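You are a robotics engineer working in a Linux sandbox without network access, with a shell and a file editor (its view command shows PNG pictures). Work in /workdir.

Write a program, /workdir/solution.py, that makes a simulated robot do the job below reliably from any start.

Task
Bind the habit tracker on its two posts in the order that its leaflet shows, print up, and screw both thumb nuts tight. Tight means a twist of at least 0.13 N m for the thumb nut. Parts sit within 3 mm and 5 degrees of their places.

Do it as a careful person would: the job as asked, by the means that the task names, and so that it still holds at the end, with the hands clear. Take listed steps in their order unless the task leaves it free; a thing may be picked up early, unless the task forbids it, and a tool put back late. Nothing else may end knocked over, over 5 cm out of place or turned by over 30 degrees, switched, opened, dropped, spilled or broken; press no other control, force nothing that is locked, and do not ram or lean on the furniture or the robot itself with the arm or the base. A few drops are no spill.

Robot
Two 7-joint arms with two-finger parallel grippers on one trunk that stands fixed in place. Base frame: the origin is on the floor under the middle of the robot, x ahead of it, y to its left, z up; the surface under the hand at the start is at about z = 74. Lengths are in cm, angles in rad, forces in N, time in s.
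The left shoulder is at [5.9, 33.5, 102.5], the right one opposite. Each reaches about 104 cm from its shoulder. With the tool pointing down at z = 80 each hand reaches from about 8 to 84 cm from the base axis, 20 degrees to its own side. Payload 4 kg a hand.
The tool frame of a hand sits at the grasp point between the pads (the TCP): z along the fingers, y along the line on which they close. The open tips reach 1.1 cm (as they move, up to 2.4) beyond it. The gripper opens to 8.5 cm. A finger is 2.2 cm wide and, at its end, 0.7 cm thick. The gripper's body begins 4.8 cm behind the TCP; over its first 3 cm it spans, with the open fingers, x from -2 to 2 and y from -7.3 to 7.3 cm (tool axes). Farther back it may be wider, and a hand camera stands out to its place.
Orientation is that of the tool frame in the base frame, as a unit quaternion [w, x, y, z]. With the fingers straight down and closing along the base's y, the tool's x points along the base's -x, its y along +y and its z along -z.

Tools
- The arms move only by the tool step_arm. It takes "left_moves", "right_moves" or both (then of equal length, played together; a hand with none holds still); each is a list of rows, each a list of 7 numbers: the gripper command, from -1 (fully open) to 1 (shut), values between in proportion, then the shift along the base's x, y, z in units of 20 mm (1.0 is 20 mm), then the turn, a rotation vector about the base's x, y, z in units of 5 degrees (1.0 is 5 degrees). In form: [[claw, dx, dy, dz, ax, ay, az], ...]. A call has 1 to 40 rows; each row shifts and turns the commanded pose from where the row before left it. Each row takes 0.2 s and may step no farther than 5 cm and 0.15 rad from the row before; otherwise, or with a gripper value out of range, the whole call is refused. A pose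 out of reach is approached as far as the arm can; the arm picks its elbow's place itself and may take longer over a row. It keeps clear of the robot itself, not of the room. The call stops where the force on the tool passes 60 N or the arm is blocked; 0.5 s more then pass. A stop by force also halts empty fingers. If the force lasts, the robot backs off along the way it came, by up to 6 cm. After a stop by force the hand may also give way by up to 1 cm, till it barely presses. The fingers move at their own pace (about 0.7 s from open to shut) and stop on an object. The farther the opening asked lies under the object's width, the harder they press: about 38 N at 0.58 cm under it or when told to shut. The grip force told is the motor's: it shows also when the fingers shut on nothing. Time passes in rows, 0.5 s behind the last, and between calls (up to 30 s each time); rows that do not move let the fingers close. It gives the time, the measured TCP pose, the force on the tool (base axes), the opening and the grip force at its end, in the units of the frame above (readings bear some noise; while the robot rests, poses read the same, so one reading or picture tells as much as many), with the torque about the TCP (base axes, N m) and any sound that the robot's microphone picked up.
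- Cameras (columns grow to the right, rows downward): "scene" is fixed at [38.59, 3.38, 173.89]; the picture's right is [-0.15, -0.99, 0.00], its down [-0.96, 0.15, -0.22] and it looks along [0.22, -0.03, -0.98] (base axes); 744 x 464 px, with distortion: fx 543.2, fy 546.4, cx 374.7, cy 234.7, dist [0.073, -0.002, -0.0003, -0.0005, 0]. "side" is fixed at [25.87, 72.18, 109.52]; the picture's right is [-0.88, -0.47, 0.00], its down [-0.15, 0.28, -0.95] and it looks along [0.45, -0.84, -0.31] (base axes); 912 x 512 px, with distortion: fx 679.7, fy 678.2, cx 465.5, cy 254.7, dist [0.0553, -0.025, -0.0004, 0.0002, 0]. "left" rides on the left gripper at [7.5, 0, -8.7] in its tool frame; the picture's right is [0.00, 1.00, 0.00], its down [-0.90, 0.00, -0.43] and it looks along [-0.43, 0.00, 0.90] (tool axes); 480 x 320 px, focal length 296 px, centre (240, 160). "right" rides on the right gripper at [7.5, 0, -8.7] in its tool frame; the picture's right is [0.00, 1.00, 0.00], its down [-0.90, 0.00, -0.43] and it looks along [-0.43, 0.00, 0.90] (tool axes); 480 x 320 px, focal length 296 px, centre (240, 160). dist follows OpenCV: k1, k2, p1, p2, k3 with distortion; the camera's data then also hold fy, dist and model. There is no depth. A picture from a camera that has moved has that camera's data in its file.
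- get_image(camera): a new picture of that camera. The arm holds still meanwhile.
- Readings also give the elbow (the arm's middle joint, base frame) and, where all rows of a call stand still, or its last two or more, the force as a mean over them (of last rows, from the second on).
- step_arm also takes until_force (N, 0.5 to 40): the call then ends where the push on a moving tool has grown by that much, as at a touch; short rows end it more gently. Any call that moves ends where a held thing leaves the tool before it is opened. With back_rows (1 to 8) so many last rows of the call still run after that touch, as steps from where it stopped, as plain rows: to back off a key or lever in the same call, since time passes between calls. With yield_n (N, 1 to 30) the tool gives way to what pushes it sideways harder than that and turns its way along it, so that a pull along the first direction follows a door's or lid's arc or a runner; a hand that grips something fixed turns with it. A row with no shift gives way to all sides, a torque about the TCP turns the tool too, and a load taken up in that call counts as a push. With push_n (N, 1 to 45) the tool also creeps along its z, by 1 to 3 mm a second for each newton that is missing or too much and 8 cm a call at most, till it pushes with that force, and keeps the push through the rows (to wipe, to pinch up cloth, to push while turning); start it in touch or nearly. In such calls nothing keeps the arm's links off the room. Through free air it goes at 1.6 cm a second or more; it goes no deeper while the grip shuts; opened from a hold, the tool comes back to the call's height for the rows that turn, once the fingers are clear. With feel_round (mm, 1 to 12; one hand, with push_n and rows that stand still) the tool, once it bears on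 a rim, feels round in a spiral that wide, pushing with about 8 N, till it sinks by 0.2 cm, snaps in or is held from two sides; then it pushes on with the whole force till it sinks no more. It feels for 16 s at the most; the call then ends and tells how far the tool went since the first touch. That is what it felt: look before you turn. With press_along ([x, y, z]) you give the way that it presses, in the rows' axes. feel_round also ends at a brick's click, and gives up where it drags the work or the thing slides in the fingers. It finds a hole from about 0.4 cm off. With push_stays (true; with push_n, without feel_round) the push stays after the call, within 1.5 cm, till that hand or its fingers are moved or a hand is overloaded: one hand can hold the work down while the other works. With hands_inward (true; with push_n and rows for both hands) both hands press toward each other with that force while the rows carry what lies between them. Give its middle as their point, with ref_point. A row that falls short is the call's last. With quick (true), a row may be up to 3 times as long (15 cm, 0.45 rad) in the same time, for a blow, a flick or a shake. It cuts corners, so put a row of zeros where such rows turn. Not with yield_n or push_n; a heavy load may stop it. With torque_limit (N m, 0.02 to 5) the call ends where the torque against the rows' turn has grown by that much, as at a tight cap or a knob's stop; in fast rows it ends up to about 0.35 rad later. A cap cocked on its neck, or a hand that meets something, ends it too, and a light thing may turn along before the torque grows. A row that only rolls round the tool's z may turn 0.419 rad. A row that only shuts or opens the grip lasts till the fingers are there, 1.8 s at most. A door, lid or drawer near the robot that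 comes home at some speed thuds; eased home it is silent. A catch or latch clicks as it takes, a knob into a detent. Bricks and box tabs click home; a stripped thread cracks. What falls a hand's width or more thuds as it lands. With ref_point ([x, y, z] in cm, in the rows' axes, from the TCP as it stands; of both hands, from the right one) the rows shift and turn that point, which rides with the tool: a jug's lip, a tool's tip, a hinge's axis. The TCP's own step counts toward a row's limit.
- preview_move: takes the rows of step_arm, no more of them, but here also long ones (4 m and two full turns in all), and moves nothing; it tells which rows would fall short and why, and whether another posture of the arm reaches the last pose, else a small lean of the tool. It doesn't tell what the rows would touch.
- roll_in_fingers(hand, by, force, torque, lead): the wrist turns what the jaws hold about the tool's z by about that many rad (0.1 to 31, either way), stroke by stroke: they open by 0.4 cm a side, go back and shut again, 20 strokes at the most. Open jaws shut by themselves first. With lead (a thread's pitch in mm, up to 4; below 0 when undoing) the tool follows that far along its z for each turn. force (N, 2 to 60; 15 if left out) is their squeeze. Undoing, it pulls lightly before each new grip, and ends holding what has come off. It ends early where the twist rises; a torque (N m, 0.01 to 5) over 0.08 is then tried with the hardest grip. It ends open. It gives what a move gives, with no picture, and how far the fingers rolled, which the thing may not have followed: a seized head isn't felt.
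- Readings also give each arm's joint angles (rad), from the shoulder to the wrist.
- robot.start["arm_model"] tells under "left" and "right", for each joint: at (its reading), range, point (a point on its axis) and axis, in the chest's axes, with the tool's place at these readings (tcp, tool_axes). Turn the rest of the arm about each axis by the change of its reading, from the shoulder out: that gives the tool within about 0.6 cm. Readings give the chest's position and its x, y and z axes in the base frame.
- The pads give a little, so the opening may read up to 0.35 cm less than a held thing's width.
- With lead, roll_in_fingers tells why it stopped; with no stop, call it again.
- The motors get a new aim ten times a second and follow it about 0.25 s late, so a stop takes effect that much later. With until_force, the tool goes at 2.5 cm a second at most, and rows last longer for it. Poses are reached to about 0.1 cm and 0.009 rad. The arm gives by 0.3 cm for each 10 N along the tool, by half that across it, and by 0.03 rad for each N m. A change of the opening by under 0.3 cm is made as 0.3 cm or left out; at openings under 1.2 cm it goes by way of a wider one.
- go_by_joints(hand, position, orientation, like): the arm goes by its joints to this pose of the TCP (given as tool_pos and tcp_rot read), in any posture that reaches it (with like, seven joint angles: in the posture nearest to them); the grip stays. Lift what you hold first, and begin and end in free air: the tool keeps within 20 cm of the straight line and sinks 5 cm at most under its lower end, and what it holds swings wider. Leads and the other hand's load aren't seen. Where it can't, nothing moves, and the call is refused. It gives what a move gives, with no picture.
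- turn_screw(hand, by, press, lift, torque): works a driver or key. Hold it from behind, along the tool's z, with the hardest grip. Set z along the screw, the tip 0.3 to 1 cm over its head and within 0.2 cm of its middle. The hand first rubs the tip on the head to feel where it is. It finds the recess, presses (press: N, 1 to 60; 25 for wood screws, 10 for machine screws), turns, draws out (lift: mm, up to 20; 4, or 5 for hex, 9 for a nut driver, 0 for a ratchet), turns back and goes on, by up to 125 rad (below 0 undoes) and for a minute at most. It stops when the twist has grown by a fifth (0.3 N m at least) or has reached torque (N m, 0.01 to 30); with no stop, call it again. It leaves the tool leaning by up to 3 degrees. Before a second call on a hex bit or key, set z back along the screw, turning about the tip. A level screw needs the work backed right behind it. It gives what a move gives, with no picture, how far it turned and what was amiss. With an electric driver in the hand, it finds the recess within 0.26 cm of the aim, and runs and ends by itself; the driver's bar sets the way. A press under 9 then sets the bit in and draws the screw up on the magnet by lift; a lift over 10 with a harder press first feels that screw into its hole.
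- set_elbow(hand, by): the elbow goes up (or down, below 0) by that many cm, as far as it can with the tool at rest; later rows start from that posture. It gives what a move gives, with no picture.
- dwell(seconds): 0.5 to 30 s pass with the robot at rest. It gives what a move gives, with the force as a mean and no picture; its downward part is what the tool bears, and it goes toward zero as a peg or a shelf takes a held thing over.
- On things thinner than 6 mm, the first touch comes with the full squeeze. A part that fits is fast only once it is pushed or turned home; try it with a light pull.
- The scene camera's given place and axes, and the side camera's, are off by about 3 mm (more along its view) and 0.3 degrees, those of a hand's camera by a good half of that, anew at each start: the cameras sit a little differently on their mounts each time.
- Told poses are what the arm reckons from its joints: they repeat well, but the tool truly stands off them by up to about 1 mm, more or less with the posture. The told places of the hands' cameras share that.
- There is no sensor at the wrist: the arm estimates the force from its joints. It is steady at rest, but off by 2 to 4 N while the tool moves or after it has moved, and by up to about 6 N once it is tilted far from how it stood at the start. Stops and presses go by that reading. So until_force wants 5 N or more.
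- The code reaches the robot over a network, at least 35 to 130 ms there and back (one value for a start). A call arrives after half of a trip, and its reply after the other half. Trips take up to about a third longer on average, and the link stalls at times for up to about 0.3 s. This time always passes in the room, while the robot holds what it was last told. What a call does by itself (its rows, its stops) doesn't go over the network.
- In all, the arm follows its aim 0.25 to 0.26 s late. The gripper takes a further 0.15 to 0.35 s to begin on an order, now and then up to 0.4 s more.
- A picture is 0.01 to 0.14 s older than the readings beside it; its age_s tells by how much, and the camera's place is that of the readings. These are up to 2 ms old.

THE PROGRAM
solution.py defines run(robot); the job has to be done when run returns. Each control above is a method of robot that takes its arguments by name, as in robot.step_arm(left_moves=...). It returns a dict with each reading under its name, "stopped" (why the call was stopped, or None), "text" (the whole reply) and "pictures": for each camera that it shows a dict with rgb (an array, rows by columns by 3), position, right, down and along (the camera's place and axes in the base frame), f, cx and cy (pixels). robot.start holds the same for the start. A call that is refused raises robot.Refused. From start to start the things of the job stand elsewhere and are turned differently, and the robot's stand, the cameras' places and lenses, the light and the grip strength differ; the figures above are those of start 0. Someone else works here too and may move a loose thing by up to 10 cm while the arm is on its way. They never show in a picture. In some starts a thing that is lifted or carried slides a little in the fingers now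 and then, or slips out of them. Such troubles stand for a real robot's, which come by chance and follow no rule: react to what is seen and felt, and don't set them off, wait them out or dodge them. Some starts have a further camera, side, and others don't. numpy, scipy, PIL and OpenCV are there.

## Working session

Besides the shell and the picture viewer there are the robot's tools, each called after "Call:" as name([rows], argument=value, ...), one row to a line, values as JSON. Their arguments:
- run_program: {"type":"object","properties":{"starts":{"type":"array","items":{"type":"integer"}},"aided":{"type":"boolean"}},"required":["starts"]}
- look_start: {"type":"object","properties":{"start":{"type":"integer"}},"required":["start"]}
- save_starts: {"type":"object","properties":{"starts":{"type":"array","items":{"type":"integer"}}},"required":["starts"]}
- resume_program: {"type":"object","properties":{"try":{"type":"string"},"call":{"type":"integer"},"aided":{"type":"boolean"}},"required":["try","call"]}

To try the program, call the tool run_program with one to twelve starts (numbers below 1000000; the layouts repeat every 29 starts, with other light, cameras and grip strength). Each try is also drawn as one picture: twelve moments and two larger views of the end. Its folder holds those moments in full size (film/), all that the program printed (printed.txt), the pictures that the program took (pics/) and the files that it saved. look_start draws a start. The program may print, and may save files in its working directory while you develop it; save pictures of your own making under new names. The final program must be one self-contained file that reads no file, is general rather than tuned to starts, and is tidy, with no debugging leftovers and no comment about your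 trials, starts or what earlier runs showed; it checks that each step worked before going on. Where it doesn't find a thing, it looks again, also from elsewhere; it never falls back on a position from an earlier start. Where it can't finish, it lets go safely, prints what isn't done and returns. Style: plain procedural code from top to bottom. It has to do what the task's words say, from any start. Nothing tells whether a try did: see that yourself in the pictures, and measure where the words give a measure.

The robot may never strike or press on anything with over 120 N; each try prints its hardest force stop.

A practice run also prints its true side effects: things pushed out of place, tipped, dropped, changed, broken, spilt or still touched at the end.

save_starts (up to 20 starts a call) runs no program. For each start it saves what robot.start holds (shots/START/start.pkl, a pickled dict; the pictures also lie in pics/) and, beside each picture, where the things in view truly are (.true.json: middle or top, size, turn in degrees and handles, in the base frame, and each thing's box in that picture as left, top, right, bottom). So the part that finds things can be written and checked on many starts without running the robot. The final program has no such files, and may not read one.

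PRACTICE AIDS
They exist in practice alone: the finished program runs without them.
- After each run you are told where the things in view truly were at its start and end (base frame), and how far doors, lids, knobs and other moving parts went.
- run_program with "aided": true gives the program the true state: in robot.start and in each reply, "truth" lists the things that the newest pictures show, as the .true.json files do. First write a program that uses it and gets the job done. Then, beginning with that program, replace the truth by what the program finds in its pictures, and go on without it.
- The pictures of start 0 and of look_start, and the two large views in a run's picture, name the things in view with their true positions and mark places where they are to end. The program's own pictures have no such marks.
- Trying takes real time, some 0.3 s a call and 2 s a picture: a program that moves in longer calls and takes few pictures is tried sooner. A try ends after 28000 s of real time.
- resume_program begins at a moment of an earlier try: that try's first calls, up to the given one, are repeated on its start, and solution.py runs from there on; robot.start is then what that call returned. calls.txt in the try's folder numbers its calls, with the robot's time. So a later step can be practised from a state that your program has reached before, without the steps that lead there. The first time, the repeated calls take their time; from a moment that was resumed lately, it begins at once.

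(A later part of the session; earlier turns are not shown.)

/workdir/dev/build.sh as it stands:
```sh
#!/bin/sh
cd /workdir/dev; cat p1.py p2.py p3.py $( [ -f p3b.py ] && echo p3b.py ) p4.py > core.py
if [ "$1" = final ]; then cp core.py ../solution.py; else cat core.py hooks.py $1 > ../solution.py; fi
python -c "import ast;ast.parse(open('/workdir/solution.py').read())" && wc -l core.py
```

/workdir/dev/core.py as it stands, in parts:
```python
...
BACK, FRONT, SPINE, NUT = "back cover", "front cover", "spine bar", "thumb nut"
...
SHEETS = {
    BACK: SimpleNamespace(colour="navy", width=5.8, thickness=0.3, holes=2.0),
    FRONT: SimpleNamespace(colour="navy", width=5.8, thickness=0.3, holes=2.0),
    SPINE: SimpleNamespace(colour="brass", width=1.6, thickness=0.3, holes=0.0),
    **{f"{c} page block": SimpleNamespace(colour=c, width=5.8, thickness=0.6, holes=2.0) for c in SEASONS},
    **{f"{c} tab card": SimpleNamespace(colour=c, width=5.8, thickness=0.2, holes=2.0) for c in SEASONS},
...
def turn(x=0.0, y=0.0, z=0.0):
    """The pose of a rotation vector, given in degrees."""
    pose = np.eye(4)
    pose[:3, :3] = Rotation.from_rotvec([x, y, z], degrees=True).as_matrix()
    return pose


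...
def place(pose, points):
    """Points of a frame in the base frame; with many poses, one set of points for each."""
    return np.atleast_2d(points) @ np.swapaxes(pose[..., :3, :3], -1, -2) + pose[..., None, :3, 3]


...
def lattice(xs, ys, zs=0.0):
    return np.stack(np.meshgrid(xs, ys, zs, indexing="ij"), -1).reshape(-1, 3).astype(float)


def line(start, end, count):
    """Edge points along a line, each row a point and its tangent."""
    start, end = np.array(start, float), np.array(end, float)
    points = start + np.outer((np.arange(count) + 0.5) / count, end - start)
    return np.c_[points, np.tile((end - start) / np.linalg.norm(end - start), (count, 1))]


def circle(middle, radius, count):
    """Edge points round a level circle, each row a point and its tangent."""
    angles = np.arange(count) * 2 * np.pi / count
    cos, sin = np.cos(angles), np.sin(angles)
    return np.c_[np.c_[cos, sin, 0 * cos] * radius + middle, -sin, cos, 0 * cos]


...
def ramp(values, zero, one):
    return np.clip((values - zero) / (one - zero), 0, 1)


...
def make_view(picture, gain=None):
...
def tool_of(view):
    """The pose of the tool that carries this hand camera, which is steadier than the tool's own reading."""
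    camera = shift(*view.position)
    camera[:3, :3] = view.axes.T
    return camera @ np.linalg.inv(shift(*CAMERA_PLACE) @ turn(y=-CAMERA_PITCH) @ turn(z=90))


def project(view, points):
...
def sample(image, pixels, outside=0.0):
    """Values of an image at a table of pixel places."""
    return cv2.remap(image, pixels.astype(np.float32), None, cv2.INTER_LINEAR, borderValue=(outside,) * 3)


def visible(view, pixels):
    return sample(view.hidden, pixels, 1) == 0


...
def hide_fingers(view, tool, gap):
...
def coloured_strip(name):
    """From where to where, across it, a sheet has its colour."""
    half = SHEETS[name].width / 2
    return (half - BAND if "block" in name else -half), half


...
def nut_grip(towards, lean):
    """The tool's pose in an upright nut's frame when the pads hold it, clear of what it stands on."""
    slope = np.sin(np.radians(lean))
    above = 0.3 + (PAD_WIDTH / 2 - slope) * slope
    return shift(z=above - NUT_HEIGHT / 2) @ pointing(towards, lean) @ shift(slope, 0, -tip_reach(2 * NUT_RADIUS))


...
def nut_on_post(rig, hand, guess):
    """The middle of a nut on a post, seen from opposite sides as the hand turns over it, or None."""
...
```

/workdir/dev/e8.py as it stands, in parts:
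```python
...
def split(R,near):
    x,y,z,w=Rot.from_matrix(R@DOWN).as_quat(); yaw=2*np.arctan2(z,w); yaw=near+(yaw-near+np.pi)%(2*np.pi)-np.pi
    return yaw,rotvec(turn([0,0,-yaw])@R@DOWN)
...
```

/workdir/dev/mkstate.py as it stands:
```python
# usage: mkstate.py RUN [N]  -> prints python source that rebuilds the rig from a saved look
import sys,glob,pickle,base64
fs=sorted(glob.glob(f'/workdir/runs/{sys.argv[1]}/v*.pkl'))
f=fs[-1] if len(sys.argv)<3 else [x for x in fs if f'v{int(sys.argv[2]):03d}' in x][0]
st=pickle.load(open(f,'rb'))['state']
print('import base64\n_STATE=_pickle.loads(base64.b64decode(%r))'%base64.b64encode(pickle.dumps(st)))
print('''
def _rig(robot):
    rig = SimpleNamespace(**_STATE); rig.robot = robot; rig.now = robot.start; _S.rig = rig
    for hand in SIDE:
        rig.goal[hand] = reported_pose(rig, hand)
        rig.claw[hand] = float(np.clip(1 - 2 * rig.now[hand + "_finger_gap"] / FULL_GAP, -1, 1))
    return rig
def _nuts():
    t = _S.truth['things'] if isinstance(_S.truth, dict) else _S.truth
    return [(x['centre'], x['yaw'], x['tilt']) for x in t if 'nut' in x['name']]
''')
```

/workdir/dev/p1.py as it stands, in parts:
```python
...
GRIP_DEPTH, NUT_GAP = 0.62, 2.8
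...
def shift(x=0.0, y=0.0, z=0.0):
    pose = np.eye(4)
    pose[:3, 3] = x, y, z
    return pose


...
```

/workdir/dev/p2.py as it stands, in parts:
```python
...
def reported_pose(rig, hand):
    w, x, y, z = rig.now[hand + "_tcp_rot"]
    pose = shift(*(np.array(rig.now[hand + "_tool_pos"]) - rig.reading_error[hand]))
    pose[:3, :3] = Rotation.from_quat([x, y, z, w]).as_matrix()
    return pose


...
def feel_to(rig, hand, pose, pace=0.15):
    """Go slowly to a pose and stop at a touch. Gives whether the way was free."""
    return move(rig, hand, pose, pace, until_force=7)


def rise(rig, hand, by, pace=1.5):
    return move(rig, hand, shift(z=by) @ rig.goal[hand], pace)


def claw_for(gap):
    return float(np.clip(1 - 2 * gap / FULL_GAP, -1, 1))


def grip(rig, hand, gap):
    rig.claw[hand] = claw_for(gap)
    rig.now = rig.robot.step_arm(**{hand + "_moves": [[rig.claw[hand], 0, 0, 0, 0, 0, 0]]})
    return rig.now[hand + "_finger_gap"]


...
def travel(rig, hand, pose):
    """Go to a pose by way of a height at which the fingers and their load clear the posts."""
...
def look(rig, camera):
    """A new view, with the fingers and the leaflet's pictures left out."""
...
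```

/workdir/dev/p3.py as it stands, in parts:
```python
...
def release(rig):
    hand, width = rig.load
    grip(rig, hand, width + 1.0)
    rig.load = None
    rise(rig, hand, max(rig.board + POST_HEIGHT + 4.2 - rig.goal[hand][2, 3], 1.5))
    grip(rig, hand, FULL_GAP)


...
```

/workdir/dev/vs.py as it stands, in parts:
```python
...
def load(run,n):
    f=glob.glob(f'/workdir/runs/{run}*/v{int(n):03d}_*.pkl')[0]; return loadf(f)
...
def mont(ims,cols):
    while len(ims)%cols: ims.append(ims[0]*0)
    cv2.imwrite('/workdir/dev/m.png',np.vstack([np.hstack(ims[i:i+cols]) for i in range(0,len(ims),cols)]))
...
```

View /workdir/dev/m.png

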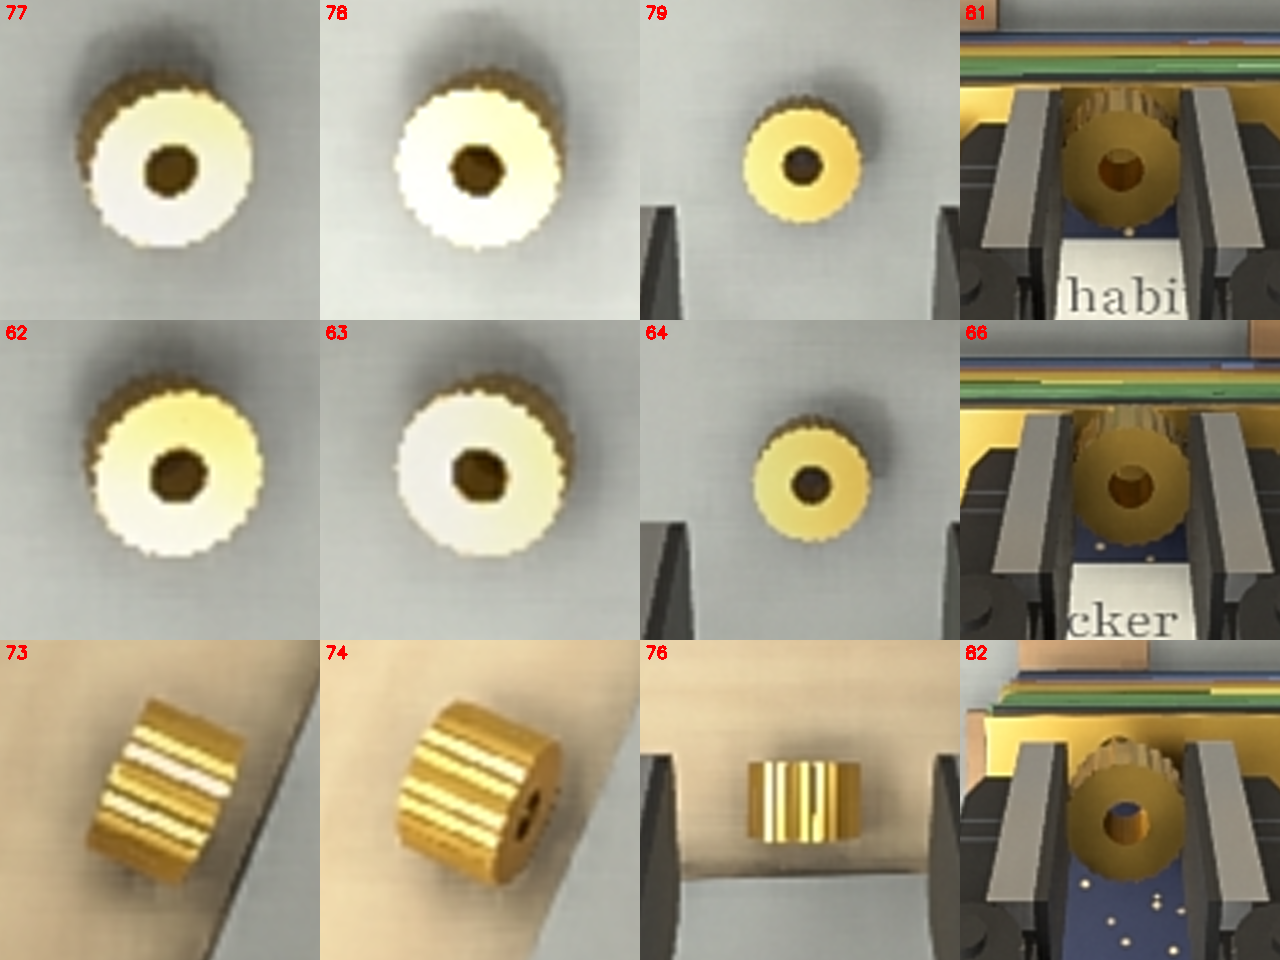

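```bash
cd /workdir/dev && python mkstate.py 018_start25 82 > st.py && cat st.py > x4.py && cat >> x4.py <<'E'
def _test(robot):
    rig=_rig(robot); h='left'; rig.claw[h]=1.0
    tip=np.array([69.87,2.42,80.1])
    release(rig)
    print(nut_on_post(rig,h,np.r_[tip[:2],79.8]), _nuts())
    hold=nut_grip(270,0); tool=shift(*tip[:2],79.65)@hold
    grip(rig,h,NUT_GAP); travel(rig,h,shift(z=2.3)@tool); feel_to(rig,h,tool); grip(rig,h,1.4)
    for i in range(2):
        rig.now=robot.roll_in_fingers(hand=h,by=8,force=20,torque=0.2,lead=1.0 if i else 0.3); print(rig.now['text'][-400:])
    rig.goal[h]=reported_pose(rig,h); rig.claw[h]=claw_for(NUT_GAP); rise(rig,h,3); look(rig,h); print(_nuts())
E
./build.sh x4.py; grep -n "inspect_sheet -> \[None" -B9 ../runs/018_start8/log.txt | cut -c1-190 | head -50
```

```text
1441 core.py
204- 238.5 c151    spot_sheet yellow tab card [45.45, -28.96, 75.78] -> [(45.41 -23.61 75.78 h2.5 t0.0) 0.34]
205- 238.5 c151    measure_sheet yellow tab card (45.41 -23.61 75.78 h2.5 t0.0) -> [(44.82 -26.58 73.94 h2.2 t20.1) 0.54]
206- 238.5 c151    measure_sheet yellow tab card (45.41 -23.61 75.78 h-177.5 t0.0) -> [(45.16 -26.57 75.81 h-177.8 t26.8) 0.59]
207- 238.5 c151    spot_sheet yellow tab card [45.45, -28.96, 77.78] -> [(45.87 -24.22 77.78 h-179.7 t0.0) 0.36]
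208- 238.5 c151    measure_sheet yellow tab card (45.87 -24.22 77.78 h0.3 t0.0) -> [(45.87 -24.22 77.78 h0.3 t0.0) 0.00]
209- 238.5 c151    measure_sheet yellow tab card (45.87 -24.22 77.78 h-179.7 t0.0) -> [(45.87 -24.22 77.78 h-179.7 t0.0) 0.00]
210- 238.5 c151    spot_sheet yellow tab card [45.45, -28.96, 79.78] -> [(46.38 -29.25 79.78 h-179.7 t0.0) 0.44]
211- 238.5 c151    measure_sheet yellow tab card (46.38 -29.25 79.78 h0.3 t0.0) -> [(45.48 -28.55 76.87 h0.2 t5.8) 0.81]
212- 238.5 c151    measure_sheet yellow tab card (46.38 -29.25 79.78 h-179.7 t0.0) -> [(45.48 -28.55 76.84 h-179.8 t5.7) 0.76]
213: 238.5 c151    inspect_sheet -> [None None None]
--
228- 254.3 c155    spot_sheet yellow tab card [45.43, -28.94, 79.78] -> [(44.89 -26.26 79.78 h0.5 t0.0) 0.39]
229- 254.3 c155    measure_sheet yellow tab card (44.89 -26.26 79.78 h0.5 t0.0) -> [(44.89 -26.26 79.78 h0.5 t0.0) 0.00]
230- 254.3 c155    measure_sheet yellow tab card (44.89 -26.26 79.78 h-179.5 t0.0) -> [(44.89 -26.26 79.78 h-179.5 t0.0) 0.00]
231- 254.3 c155    plan_sheet yellow tab card (45.43 -28.94 75.78 h-0.4 t0.0) -> [right (-0.00 0.40 1.17 h90.0 t0.0)]
232- 268.9 c157    look 40 right (46.18 -29.08 95.82 h-0.3 t0.0) 
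233- 268.9 c157    spot_sheet yellow tab card [45.43, -28.94, 75.78] -> [(45.24 -33.44 75.78 h-106.9 t0.0) 0.21]
234- 268.9 c157    spot_sheet yellow tab card [45.43, -28.94, 75.78] -> [(45.24 -33.44 75.78 h-106.9 t0.0) 0.21]
235- 268.9 c157    spot_sheet yellow tab card [45.43, -28.94, 77.78] -> [(45.66 -34.35 77.78 h0.3 t0.0) 0.24]
236- 268.9 c157    spot_sheet yellow tab card [45.43, -28.94, 79.78] -> [(46.91 -31.95 79.78 h-57.4 t0.0) 0.15]
237: 268.9 c157    inspect_sheet -> [None None None]
--
248- 272.7 c160    spot_sheet yellow tab card [45.05, -27.36, 79.78] -> [(44.86 -26.04 79.78 h-179.9 t0.0) 0.29]
249- 272.7 c160    plan_sheet yellow tab card (45.05 -27.36 75.78 h0.4 t0.0) -> [right (-0.00 0.40 1.17 h90.0 t0.0)]
250- 278.5 c162    look 43 right (45.70 -27.39 95.83 h0.1 t0.7) 
251- 278.5 c162    spot_sheet yellow tab card [45.05, -27.36, 75.78] -> [(44.63 -34.24 75.78 h-47.3 t0.0) 0.18]
252- 278.5 c162    spot_sheet yellow tab card [45.05, -27.36, 75.78] -> [(44.63 -34.24 75.78 h-47.3 t0.0) 0.18]
253- 278.5 c162    spot_sheet yellow tab card [45.05, -27.36, 77.78] -> [(45.63 -34.23 77.78 h-180.0 t0.0) 0.27]
254- 278.5 c162    spot_sheet yellow tab card [45.05, -27.36, 79.78] -> [(46.27 -33.57 79.78 h-0.1 t0.0) 0.35]
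255- 278.5 c162    measure_sheet yellow tab card (46.27 -33.57 79.78 h-0.1 t0.0) -> [(46.27 -33.57 79.78 h-0.1 t0.0) 0.00]
256- 278.5 c162    measure_sheet yellow tab card (46.27 -33.57 79.78 h179.9 t0.0) -> [(46.27 -33.57 79.78 h179.9 t0.0) 0.00]
257: 278.5 c162    inspect_sheet -> [None None None]
--
274- 286.9 c166    measure_sheet yellow tab card (44.90 -28.54 79.78 h-179.7 t0.0) -> [(44.93 -28.22 76.65 h-179.8 t14.8) 0.69]
275- 286.9 c166    plan_sheet yellow tab card (45.11 -28.07 75.78 h-0.6 t0.0) -> [right (-0.00 0.40 1.17 h90.0 t0.0)]
276- 296.9 c168    look 46 right (45.75 -28.12 95.84 h-0.6 t0.2) 
277- 296.9 c168    spot_sheet yellow tab card [45.11, -28.07, 75.78] -> [(45.21 -33.48 75.78 h-72.4 t0.0) 0.16]
278- 296.9 c168    spot_sheet yellow tab card [45.11, -28.07, 75.78] -> [(45.21 -33.48 75.78 h-72.4 t0.0) 0.16]
279- 296.9 c168    spot_sheet yellow tab card [45.11, -28.07, 77.78] -> [(45.87 -34.30 77.78 h-0.4 t0.0) 0.24]
280- 296.9 c168    spot_sheet yellow tab card [45.11, -28.07, 79.78] -> [(46.29 -33.77 79.78 h-0.3 t0.0) 0.32]
281- 296.9 c168    measure_sheet yellow tab card (46.29 -33.77 79.78 h-0.3 t0.0) -> [(46.29 -33.77 79.78 h-0.3 t0.0) 0.00]
282- 296.9 c168    measure_sheet yellow tab card (46.29 -33.77 79.78 h179.7 t0.0) -> [(46.29 -33.77 79.78 h179.7 t0.0) 0.00]
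283: 296.9 c168    inspect_sheet -> [None None None]
```

Call:
resume_program(try="018_start25", call=343, aided=true)

```text
start 25: the program ran to its end; ended at 794 s after 15 calls; force stops 0; side effects: none; picture: runs/019_start25/film.png
truly, at the start (base frame, cm): blue page block middle [67.8, 18.6, 75.9], turned -90.0 degrees; blue tab card middle [59.0, -23.8, 75.7], turned -90.0 degrees; orange page block middle [50.2, 18.6, 75.9], turned -90.0 degrees; orange tab card middle [76.6, -23.8, 75.7], turned -90.0 degrees; yellow page block middle [76.6, 18.6, 75.9], turned -90.0 degrees; yellow tab card middle [50.2, -23.8, 75.7], turned -90.0 degrees; green page block middle [59.0, 18.6, 75.9], turned -90.0 degrees; green tab card middle [67.8, -23.8, 75.7], turned -90.0 degrees; starry front cover middle [50.9, -2.4, 75.7], turned -90.0 degrees; spine bar middle [58.4, -2.4, 75.7], turned -90.0 degrees; thumb nut middle [61.9, 8.5, 75.4], turned 175.0 degrees; thumb nut middle [81.6, 6.7, 74.9], turned -92.0 degrees; binding project board middle [63.4, -2.4, 74.8], turned -90.0 degrees; tracker back cover middle [67.9, -2.4, 77.3], turned -90.0 degrees
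truly, at the end (base frame, cm): blue page block middle [68.0, -2.5, 75.4], turned -90.0 degrees; blue tab card middle [68.0, -2.8, 75.8], turned -90.0 degrees; orange page block middle [68.0, -2.4, 76.2], turned -90.0 degrees; orange tab card middle [67.9, -2.8, 76.6], turned -90.0 degrees; yellow page block middle [68.0, -2.4, 77.0], turned -90.0 degrees; yellow tab card middle [67.9, -2.8, 77.4], turned -90.0 degrees; green page block middle [68.0, -2.5, 77.8], turned -90.0 degrees; green tab card middle [68.0, -2.8, 78.2], turned -90.0 degrees; starry front cover middle [68.0, -2.4, 78.4], turned -90.0 degrees; spine bar middle [70.0, -2.3, 78.7], turned -90.0 degrees; thumb nut middle [70.0, -7.4, 79.5], turned -158.0 degrees; thumb nut middle [70.0, 2.5, 79.5], turned 0.0 degrees; tracker back cover middle [68.0, -2.4, 77.3], turned -90.0 degrees; binding project board middle [63.4, -2.4, 74.8], turned -90.0 degrees; binding leaflet middle [95.9, -2.2, 87.3], turned -95.0 degrees
[69.89513302  2.50413623 79.55170058] [([70.0, -7.4, 79.5], -158.0, 0), ([70.0, 2.7, 79.5], -169.0, 180)]
, 0.708, 0.002]
right_force: [-0.1, -0.3, 0.6]
right_mean force: [0.0, -0.62, 0.47]
right_moment: [0.15, -0.08, 0.07]
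right_finger_gap: 2.72
right_grasp_force: 0.1
right_joint angles: [0.321, 0.117, -0.082, 2.08, 0.009, 0.942, 1.166]
right_elbow: [10.8, -32.0, 144.29]
chest position: [0.0, 0.0, 102.48]
chest axes: [[1.0, 0.0, 0.0], [0.0, 1.0, 0.0], [0.0, 0.0, 1.0]]
fingers rolled: 7.994
strokes: 4
 0.708, 0.002]
right_force: [0.3, -1.2, -0.3]
right_mean force: [0.44, -1.18, -0.23]
right_moment: [0.23, 0.02, 0.09]
right_finger_gap: 2.72
right_grasp_force: 0.2
right_joint angles: [0.321, 0.117, -0.084, 2.08, 0.009, 0.942, 1.166]
right_elbow: [10.8, -32.0, 144.29]
chest position: [0.0, 0.0, 102.48]
chest axes: [[1.0, 0.0, 0.0], [0.0, 1.0, 0.0], [0.0, 0.0, 1.0]]
fingers rolled: 7.994
strokes: 4
[([70.0, -7.4, 79.5], -158.0, 0), ([70.0, 2.5, 79.5], 0.0, 180)]
```

```bash
cd /workdir/dev; for r in 6 7 8 16; do echo $r; grep "look\|inspect_sheet" ../runs/018_start$r/log.txt | grep -B3 "inspect_sheet -> \[None" | cut -c1-110; done; cat > vm.py <<'E'
# usage: vm.py COLOUR RUN/N ...   picture + colour map
import sys
from vs import *
ims=[]
for a in sys.argv[1:]:
    c,rr,n=a.split('/'); r=load(rr,n); v=r['v']; im=cv2.resize(r['rgb'][...,::-1],(320,213),interpolation=cv2.INTER_AREA)
    cv2.putText(im,rr+'/'+n,(5,18),0,0.55,(0,0,255),2); m=cv2.resize(v.maps[c],(320,213))
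    ims+=[im,(np.dstack([m]*3)*255).astype(np.uint8)]; print(a,v.gain.round(2))
mont(ims,4)
E
```

```text
6
 242.7 c164 >> inspect_sheet green page block (59.20 17.79 75.60 h-0.0 t0.0)
 248.8 c167    look 41 left (59.11 18.60 90.76 h-89.6 t0.3) 
 257.7 c169    look 42 left (59.88 17.73 95.66 h-0.3 t0.5) 
 257.7 c169    inspect_sheet -> [None None None]
--
 266.8 c171 >> inspect_sheet green page block (59.15 17.75 75.86 h0.1 t0.0)
 269.8 c173    look 44 left (59.14 18.46 91.17 h-89.7 t0.4) 
 277.8 c175    look 45 left (60.03 12.88 90.30 h0.3 t0.2) 
 277.8 c175    inspect_sheet -> [None None None]
7
 326.7 c227 >> inspect_sheet spine bar (84.94 -24.53 75.60 h-1.6 t0.0)
 329.7 c229    look 56 right (80.71 -26.54 90.06 h24.1 t15.1) 
 331.1 c231    look 57 right (80.38 -24.51 95.25 h1.8 t15.2) 
 331.1 c231    inspect_sheet -> [None None None]
8
 225.8 c146 >> inspect_sheet yellow tab card (45.45 -28.96 75.60 h-0.4 t0.0)
 232.7 c149    look 36 right (45.37 -29.66 90.84 h90.0 t0.0) 
 238.5 c151    look 37 right (46.12 -28.90 95.77 h-0.7 t0.6) 
 238.5 c151    inspect_sheet -> [None None None]
--
 251.6 c153 >> inspect_sheet yellow tab card (45.43 -28.94 75.78 h-0.4 t0.0)
 254.3 c155    look 39 right (45.33 -29.66 90.99 h89.8 t0.5) 
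 268.9 c157    look 40 right (46.18 -29.08 95.82 h-0.3 t0.0) 
 268.9 c157    inspect_sheet -> [None None None]
--
 268.9 c158 >> inspect_sheet yellow tab card (45.05 -27.36 75.78 h0.4 t0.0)
 272.7 c160    look 42 right (45.10 -28.12 91.00 h90.5 t0.7) 
 278.5 c162    look 43 right (45.70 -27.39 95.83 h0.1 t0.7) 
 278.5 c162    inspect_sheet -> [None None None]
--
 284.1 c164 >> inspect_sheet yellow tab card (45.11 -28.07 75.78 h-0.6 t0.0)
 286.9 c166    look 45 right (45.09 -28.96 91.03 h89.5 t0.0) 
 296.9 c168    look 46 right (45.75 -28.12 95.84 h-0.6 t0.2) 
 296.9 c168    inspect_sheet -> [None None None]
16
 335.9 c227 >> inspect_sheet spine bar (88.95 -18.56 75.60 h0.3 t0.0)
 339.3 c229    look 56 right (81.31 -21.67 88.52 h22.1 t29.8) 
 340.7 c231    look 57 right (79.45 -18.49 93.18 h-0.5 t30.0) 
 340.7 c231    inspect_sheet -> [None None None]
```

```bash
cd /workdir/dev && python vm.py yellow/018_start8/36 yellow/018_start8/37 yellow/018_start8/39 yellow/018_start8/48 green/018_start6/41 green/018_start6/42 green/018_start6/45 green/018_start6/47; grep -A22 ">> inspect_sheet green page" ../runs/018_start6/log.txt | head -16 | cut -c1-170;  grep -A30 "c168    inspect_sheet" ../runs/018_start8/log.txt | cut -c1-170
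```

```text
yellow/018_start8/36 [0.93 0.99 1.09]
yellow/018_start8/37 [0.93 0.99 1.09]
yellow/018_start8/39 [0.93 0.99 1.09]
yellow/018_start8/48 [0.93 0.99 1.09]
green/018_start6/41 [1.   1.   1.01]
green/018_start6/42 [1.   1.   1.01]
green/018_start6/45 [1.   1.   1.01]
green/018_start6/47 [1.   1.   1.01]
 242.7 c164 >> inspect_sheet green page block (59.20 17.79 75.60 h-0.0 t0.0)
 242.7 c164    plan_sheet green page block (59.20 17.79 75.60 h-0.0 t0.0) -> [left (0.00 0.11 0.98 h-90.0 t15.0)]
 248.8 c167    look 41 left (59.11 18.60 90.76 h-89.6 t0.3) 
 248.8 c167    spot_sheet green page block [59.2, 17.79, 75.6] -> [(59.49 18.30 75.60 h-1.8 t0.0) 0.39]
 248.8 c167    measure_sheet green page block (59.49 18.30 75.60 h-1.8 t0.0) -> [(59.22 18.24 75.07 h0.5 t17.3) 0.59]
 248.8 c167    spot_sheet green page block [59.2, 17.79, 75.86] -> [(59.43 18.35 75.86 h-1.4 t0.0) 0.38]
 248.8 c167    measure_sheet green page block (59.43 18.35 75.86 h-1.4 t0.0) -> [(59.22 18.25 75.06 h0.4 t17.2) 0.59]
 248.8 c167    spot_sheet green page block [59.2, 17.79, 77.86] -> [(59.44 18.59 77.86 h-3.4 t0.0) 0.36]
 248.8 c167    measure_sheet green page block (59.44 18.59 77.86 h-3.4 t0.0) -> [(59.22 18.25 75.06 h0.4 t17.2) 0.59]
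 248.8 c167    spot_sheet green page block [59.2, 17.79, 79.86] -> [(59.05 18.32 79.86 h-1.8 t0.0) 0.33]
 248.8 c167    measure_sheet green page block (59.05 18.32 79.86 h-1.8 t0.0) -> [(59.23 18.25 75.05 h0.5 t17.3) 0.58]
 248.8 c167    plan_sheet green page block (59.20 17.79 75.60 h-0.0 t0.0) -> [left (0.00 0.11 0.98 h-90.0 t15.0)]
 257.7 c169    look 42 left (59.88 17.73 95.66 h-0.3 t0.5) 
 257.7 c169    spot_sheet green page block [59.2, 17.79, 75.6] -> [(59.38 18.42 75.60 h-0.6 t0.0) 0.44]
 257.7 c169    measure_sheet green page block (59.38 18.42 75.60 h-0.6 t0.0) -> [(58.67 18.12 74.20 h-2.3 t26.9) 0.58]
 257.7 c169    spot_sheet green page block [59.2, 17.79, 75.86] -> [(59.44 18.37 75.86 h-0.4 t0.0) 0.44]
 296.9 c168    inspect_sheet -> [None None None]
 303.2 c170    look 47 right (70.62 -11.70 98.56 h90.1 t15.1) 
 303.2 c170    spot_sheet yellow tab card [62.72, -7.16, 75.78] -> [(65.95 -6.88 75.78 h-0.7 t0.0) 0.40]
 305.9 c172    look 48 right (50.75 -27.43 98.94 h90.2 t0.0) 
 305.9 c172    spot_sheet yellow tab card [62.72, -7.16, 75.78] -> [(45.18 -28.41 75.78 h-178.0 t0.0) 0.58]
 305.9 c172 >> inspect_sheet yellow tab card (45.18 -28.41 75.78 h2.0 t0.0)
 305.9 c172    plan_sheet yellow tab card (45.18 -28.41 75.78 h2.0 t0.0) -> [right (-0.00 0.40 1.17 h90.0 t0.0)]
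 307.5 c174    look 49 right (45.15 -29.17 91.05 h91.9 t0.6) 
 307.5 c174    spot_sheet yellow tab card [45.18, -28.41, 75.78] -> [(45.16 -28.45 75.78 h0.9 t0.0) 0.77]
 307.5 c174    measure_sheet yellow tab card (45.16 -28.45 75.78 h0.9 t0.0) -> [(45.01 -28.22 75.80 h0.3 t0.7) 0.97]
 307.5 c174    inspect_sheet -> [right _ (45.01 -28.22 75.80 h0.3 t0.7)]
 307.5 c174    is_stacked right yellow tab card -> False
 307.5 c174    plan_sheet yellow tab card (45.01 -28.22 75.80 h0.3 t0.0) -> [right (-0.00 0.40 1.17 h90.0 t0.0)]
 307.5 c174 >> pick_sheet yellow tab card (45.01 -28.22 75.80 h0.3 t0.7) right (-0.00 0.40 1.17 h90.0 t0.0)
 310.9 c177    look 50 right (45.03 -27.82 81.00 h90.3 t0.7) 
 310.9 c177    measure_sheet yellow tab card (45.01 -28.22 75.80 h0.3 t0.7) -> [(45.06 -28.18 75.75 h0.3 t0.5) 1.00]
 312.3 c178    grip right 6.70 -> 6.73
 318.9 c181    grip right 5.00 -> 5.80
 318.9 c181    pick_sheet -> True
 318.9 c181 >> thread_sheet right yellow tab card (-0.00 0.40 1.17 h90.0 t0.0)
 320.3 c183    look 51 right (45.00 -27.78 82.79 h90.3 t0.0) 
 320.3 c183    measure_sheet yellow tab card (45.00 -28.18 81.63 h0.3 t0.0) -> [(45.00 -28.25 81.61 h0.5 t0.1) 1.00]
 323.3 c185    look 52 right (62.74 -6.60 82.90 h89.7 t0.7) 
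 323.3 c185    measure_sheet yellow tab card (62.76 -7.07 81.72 h-0.1 t0.0) -> [(62.75 -7.06 81.72 h-0.1 t0.0) 1.00]
 328.9 c188    thread_sheet -> True
 330.1 c189    grip right 6.80 -> 6.87
 332.7 c191    grip right 8.50 -> 8.53
 332.7 c192    look 53 right (62.72 -6.72 83.71 h89.7 t0.2) 
 332.7 c192    measure_sheet yellow tab card (62.72 -7.14 77.47 h-0.1 t0.0) -> [(62.65 -7.09 77.44 h-0.2 t0.8) 0.89]
 332.7 c192    is_stacked right yellow tab card -> True
 332.7 c192    stack_sheet -> None
```

View /workdir/dev/m.png

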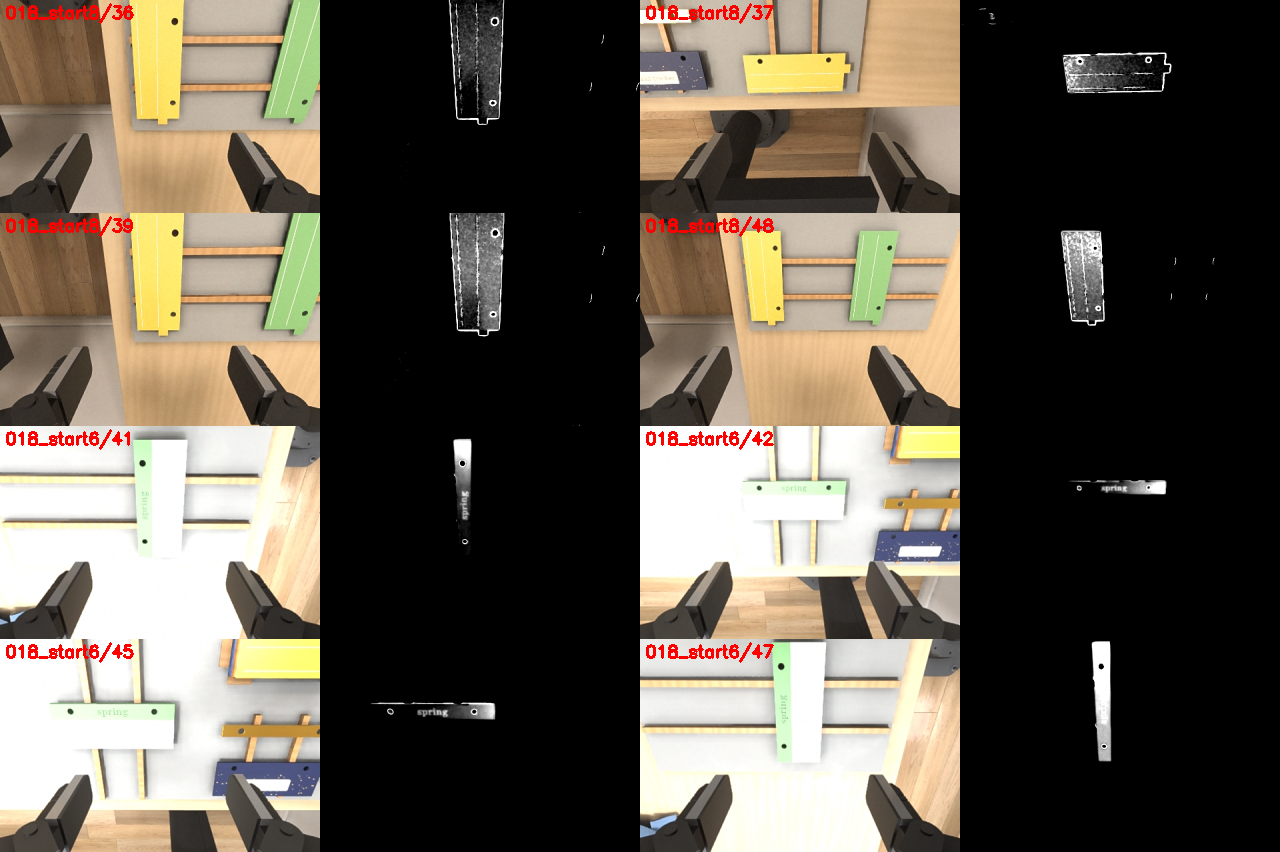

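```bash
cd /workdir/dev && cat > t12.py <<'E'
# colour samples per material from views with truth -> samples.pkl
import sys,glob,json,pickle
from vs import *; from core import *
NAME={'starry front cover':FRONT,'tracker back cover':BACK}
out=[]
def add(tag,v,truth):
    sm=cv2.GaussianBlur(v.rgb,(0,0),0.7); bal=sm*v.gain; hsv=cv2.cvtColor(bal.astype(np.float32),cv2.COLOR_RGB2HSV)
    g=hsv[...,2][(hsv[...,1]<0.12)&(hsv[...,2]>70)]; grey=np.median(g) if len(g)>500 else 150
    for x in truth:
        n=NAME.get(x['name'],x['name'])
        if n not in SHEETS or n==BACK or x.get('tilt',0)>3: continue
        c=np.array(x['centre'],float)
        lo,hi=coloured_strip(n)
        onrail=c[2]<76 and not (abs(c[1]+5)<4 and c[0]>57 and n not in (SPINE,FRONT))
        if not (onrail or c[2]>79): continue
        T=shift(*c)@turn(z=x['yaw']+90)@shift(z=SHEETS[n].thickness/2)
        xs=[0] if n==SPINE else [hi-0.45,lo+0.45]
        P=place(T,lattice(xs,[-6.5,-3.9,3.9,6.0] if n!=SPINE else [-6.5,-3.5,-1,1,3.5,6.5])); px=project(v,P)[None]
        ok=visible(v,px)[0]
        if ok.sum()>=4: out.append((tag,n,sample(sm,px)[0][ok],v.gain,grey))
for d in sorted(sum([glob.glob(f'/workdir/runs/{p}*/') for p in sys.argv[1:]],[])):
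    for f in sorted(glob.glob(d+'v*_[lr]*.pkl'))[:62]:
        r=pickle.load(open(f,'rb'))
        if not r['truth']: continue
        v=SimpleNamespace(**r['view']); v.rgb=r['rgb'].astype(np.float32); v.hidden=np.unpackbits(r['hidden'])[:v.rgb.shape[0]*v.rgb.shape[1]].reshape(v.rgb.shape[:2]).copy()
        st=r['state']; tr=r['truth']
        if st['load']: tr=[x for x in tr if x['centre'][2]>79 and 'nut' not in x['name']]
        add(d.split('/')[-2]+'/'+f.split('/')[-1][1:4],v,tr)
for s in range(29):
    r=pickle.load(open(f'/workdir/shots/{s}/start.pkl','rb'))
    for cam in ('left','right'):
        t=json.load(open(f'/workdir/shots/{s}/pics/000_{cam}.true.json')); t=t['things'] if isinstance(t,dict) else t
        v=make_view(r['pictures'][cam]); hide_fingers(v,tool_of(v),8.5); add(f's{s}{cam}',v,t)
pickle.dump(out,open('samples.pkl','wb')); print(len(out))
E
python t12.py 016 018 && cat > t13.py <<'E'
import pickle,numpy as np,cv2
from core import *
S=pickle.load(open('samples.pkl','rb'))
def hsv(px,gain,grey):
    burnt=ramp(px,238,253); b=px*gain; b=b+burnt*(b.max(-1,keepdims=True)-b)
    h=cv2.cvtColor(b[None].astype(np.float32),cv2.COLOR_RGB2HSV)[0]; h[:,2]/=grey; return np.c_[h,burnt]
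im=np.full((900,1500,3),255,np.uint8); col={'blue':(255,120,0),'green':(0,160,0),'yellow':(0,200,220),'orange':(0,90,255),'navy':(120,0,60),'brass':(60,60,60)}
G={}
for tag,n,px,gain,grey in S:
    m=np.median(hsv(px,gain,grey),0); c=SHEETS[n].colour; G.setdefault(c+(' blk' if 'block' in n else ''),[]).append(m)
    X=lambda h: int(h*12) if h<75 else int(900+(h-75)*3.2)
    cv2.circle(im,(X(m[0]),int(440-430*m[1])),3 if m[3:].max()>.5 else 1,col[c],1); cv2.circle(im,(X(m[0]),int(890-150*m[2])),3 if m[3:].max()>.5 else 1,col[c],1)
for h in list(range(0,75,10))+list(range(100,260,20)): cv2.putText(im,str(h),(X(h),455),0,.4,(0,0,0)); cv2.line(im,(X(h),0),(X(h),900),(220,220,220))
for s in np.arange(0,1.01,.1): cv2.putText(im,'%.1f'%s,(0,int(440-430*s)),0,.4,(0,0,0))
for s in np.arange(0,2.6,.5): cv2.putText(im,'%.1f'%s,(0,int(890-150*s)),0,.4,(0,0,0))
cv2.imwrite('m.png',im)
for c,a in sorted(G.items()):
    a=np.array(a)
    for b in (0,1):
        k=a[(a[:,3:].max(1)>.5)==b]
        if len(k): print(c,'burnt' if b else 'ok',len(k),'h',np.percentile(k[:,0],[0,2,50,98,100]).round(0),'s',np.percentile(k[:,1],[0,2,50,100]).round(2),'v',np.percentile(k[:,2],[0,2,50,98]).round(2))
E
python t13.py
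```

```text
1963
blue ok 118 h [215. 215. 216. 217. 217.] s [0.36 0.41 0.47 0.5 ] v [1.01 1.07 1.25 1.52]
blue burnt 7 h [211. 211. 213. 215. 215.] s [0.38 0.38 0.43 0.49] v [1.02 1.04 1.32 1.42]
blue blk ok 118 h [210. 214. 216. 217. 217.] s [0.27 0.33 0.46 0.49] v [0.74 0.8  1.03 1.49]
blue blk burnt 12 h [208. 208. 212. 216. 216.] s [0.27 0.29 0.38 0.42] v [1.23 1.24 1.39 1.61]
brass ok 391 h [38. 38. 40. 50. 71.] s [0.11 0.48 0.69 0.72] v [0.72 0.74 0.94 1.47]
brass burnt 43 h [30. 40. 54. 61. 64.] s [0.   0.02 0.42 0.63] v [1.   1.08 1.36 1.59]
green ok 261 h [105. 108. 112. 115. 122.] s [0.2  0.21 0.31 0.35] v [0.9  0.93 1.15 1.37]
green burnt 10 h [112. 112. 113. 114. 114.] s [0.26 0.26 0.29 0.31] v [1.07 1.09 1.3  1.38]
green blk ok 199 h [107. 109. 113. 116. 130.] s [0.18 0.24 0.3  0.36] v [0.71 0.75 1.13 1.36]
green blk burnt 10 h [ 91.  91. 108. 117. 118.] s [0.08 0.08 0.14 0.29] v [0.99 0.99 1.09 1.34]
navy ok 181 h [230. 231. 232. 235. 237.] s [0.16 0.23 0.35 0.42] v [0.33 0.4  0.55 0.68]
orange ok 100 h [27. 28. 29. 31. 32.] s [0.48 0.52 0.65 0.7 ] v [0.72 0.88 1.29 1.59]
orange burnt 59 h [29. 29. 31. 38. 39.] s [0.4  0.46 0.59 0.69] v [1.04 1.04 1.29 1.56]
orange blk ok 113 h [25. 26. 27. 30. 33.] s [0.3  0.51 0.63 0.67] v [0.89 0.91 1.12 1.52]
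orange blk burnt 17 h [28. 28. 34. 51. 57.] s [0.26 0.28 0.52 0.63] v [1.07 1.09 1.33 1.44]
yellow ok 74 h [47. 48. 50. 53. 54.] s [0.45 0.47 0.57 0.63] v [1.14 1.18 1.4  1.6 ]
yellow burnt 104 h [49. 49. 55. 60. 60.] s [0.35 0.42 0.53 0.61] v [1.13 1.18 1.38 1.56]
yellow blk ok 103 h [46. 47. 49. 58. 60.] s [0.29 0.39 0.56 0.63] v [0.99 1.03 1.29 1.61]
yellow blk burnt 43 h [48. 49. 56. 63. 64.] s [0.23 0.26 0.49 0.59] v [1.03 1.04 1.31 1.61]
```

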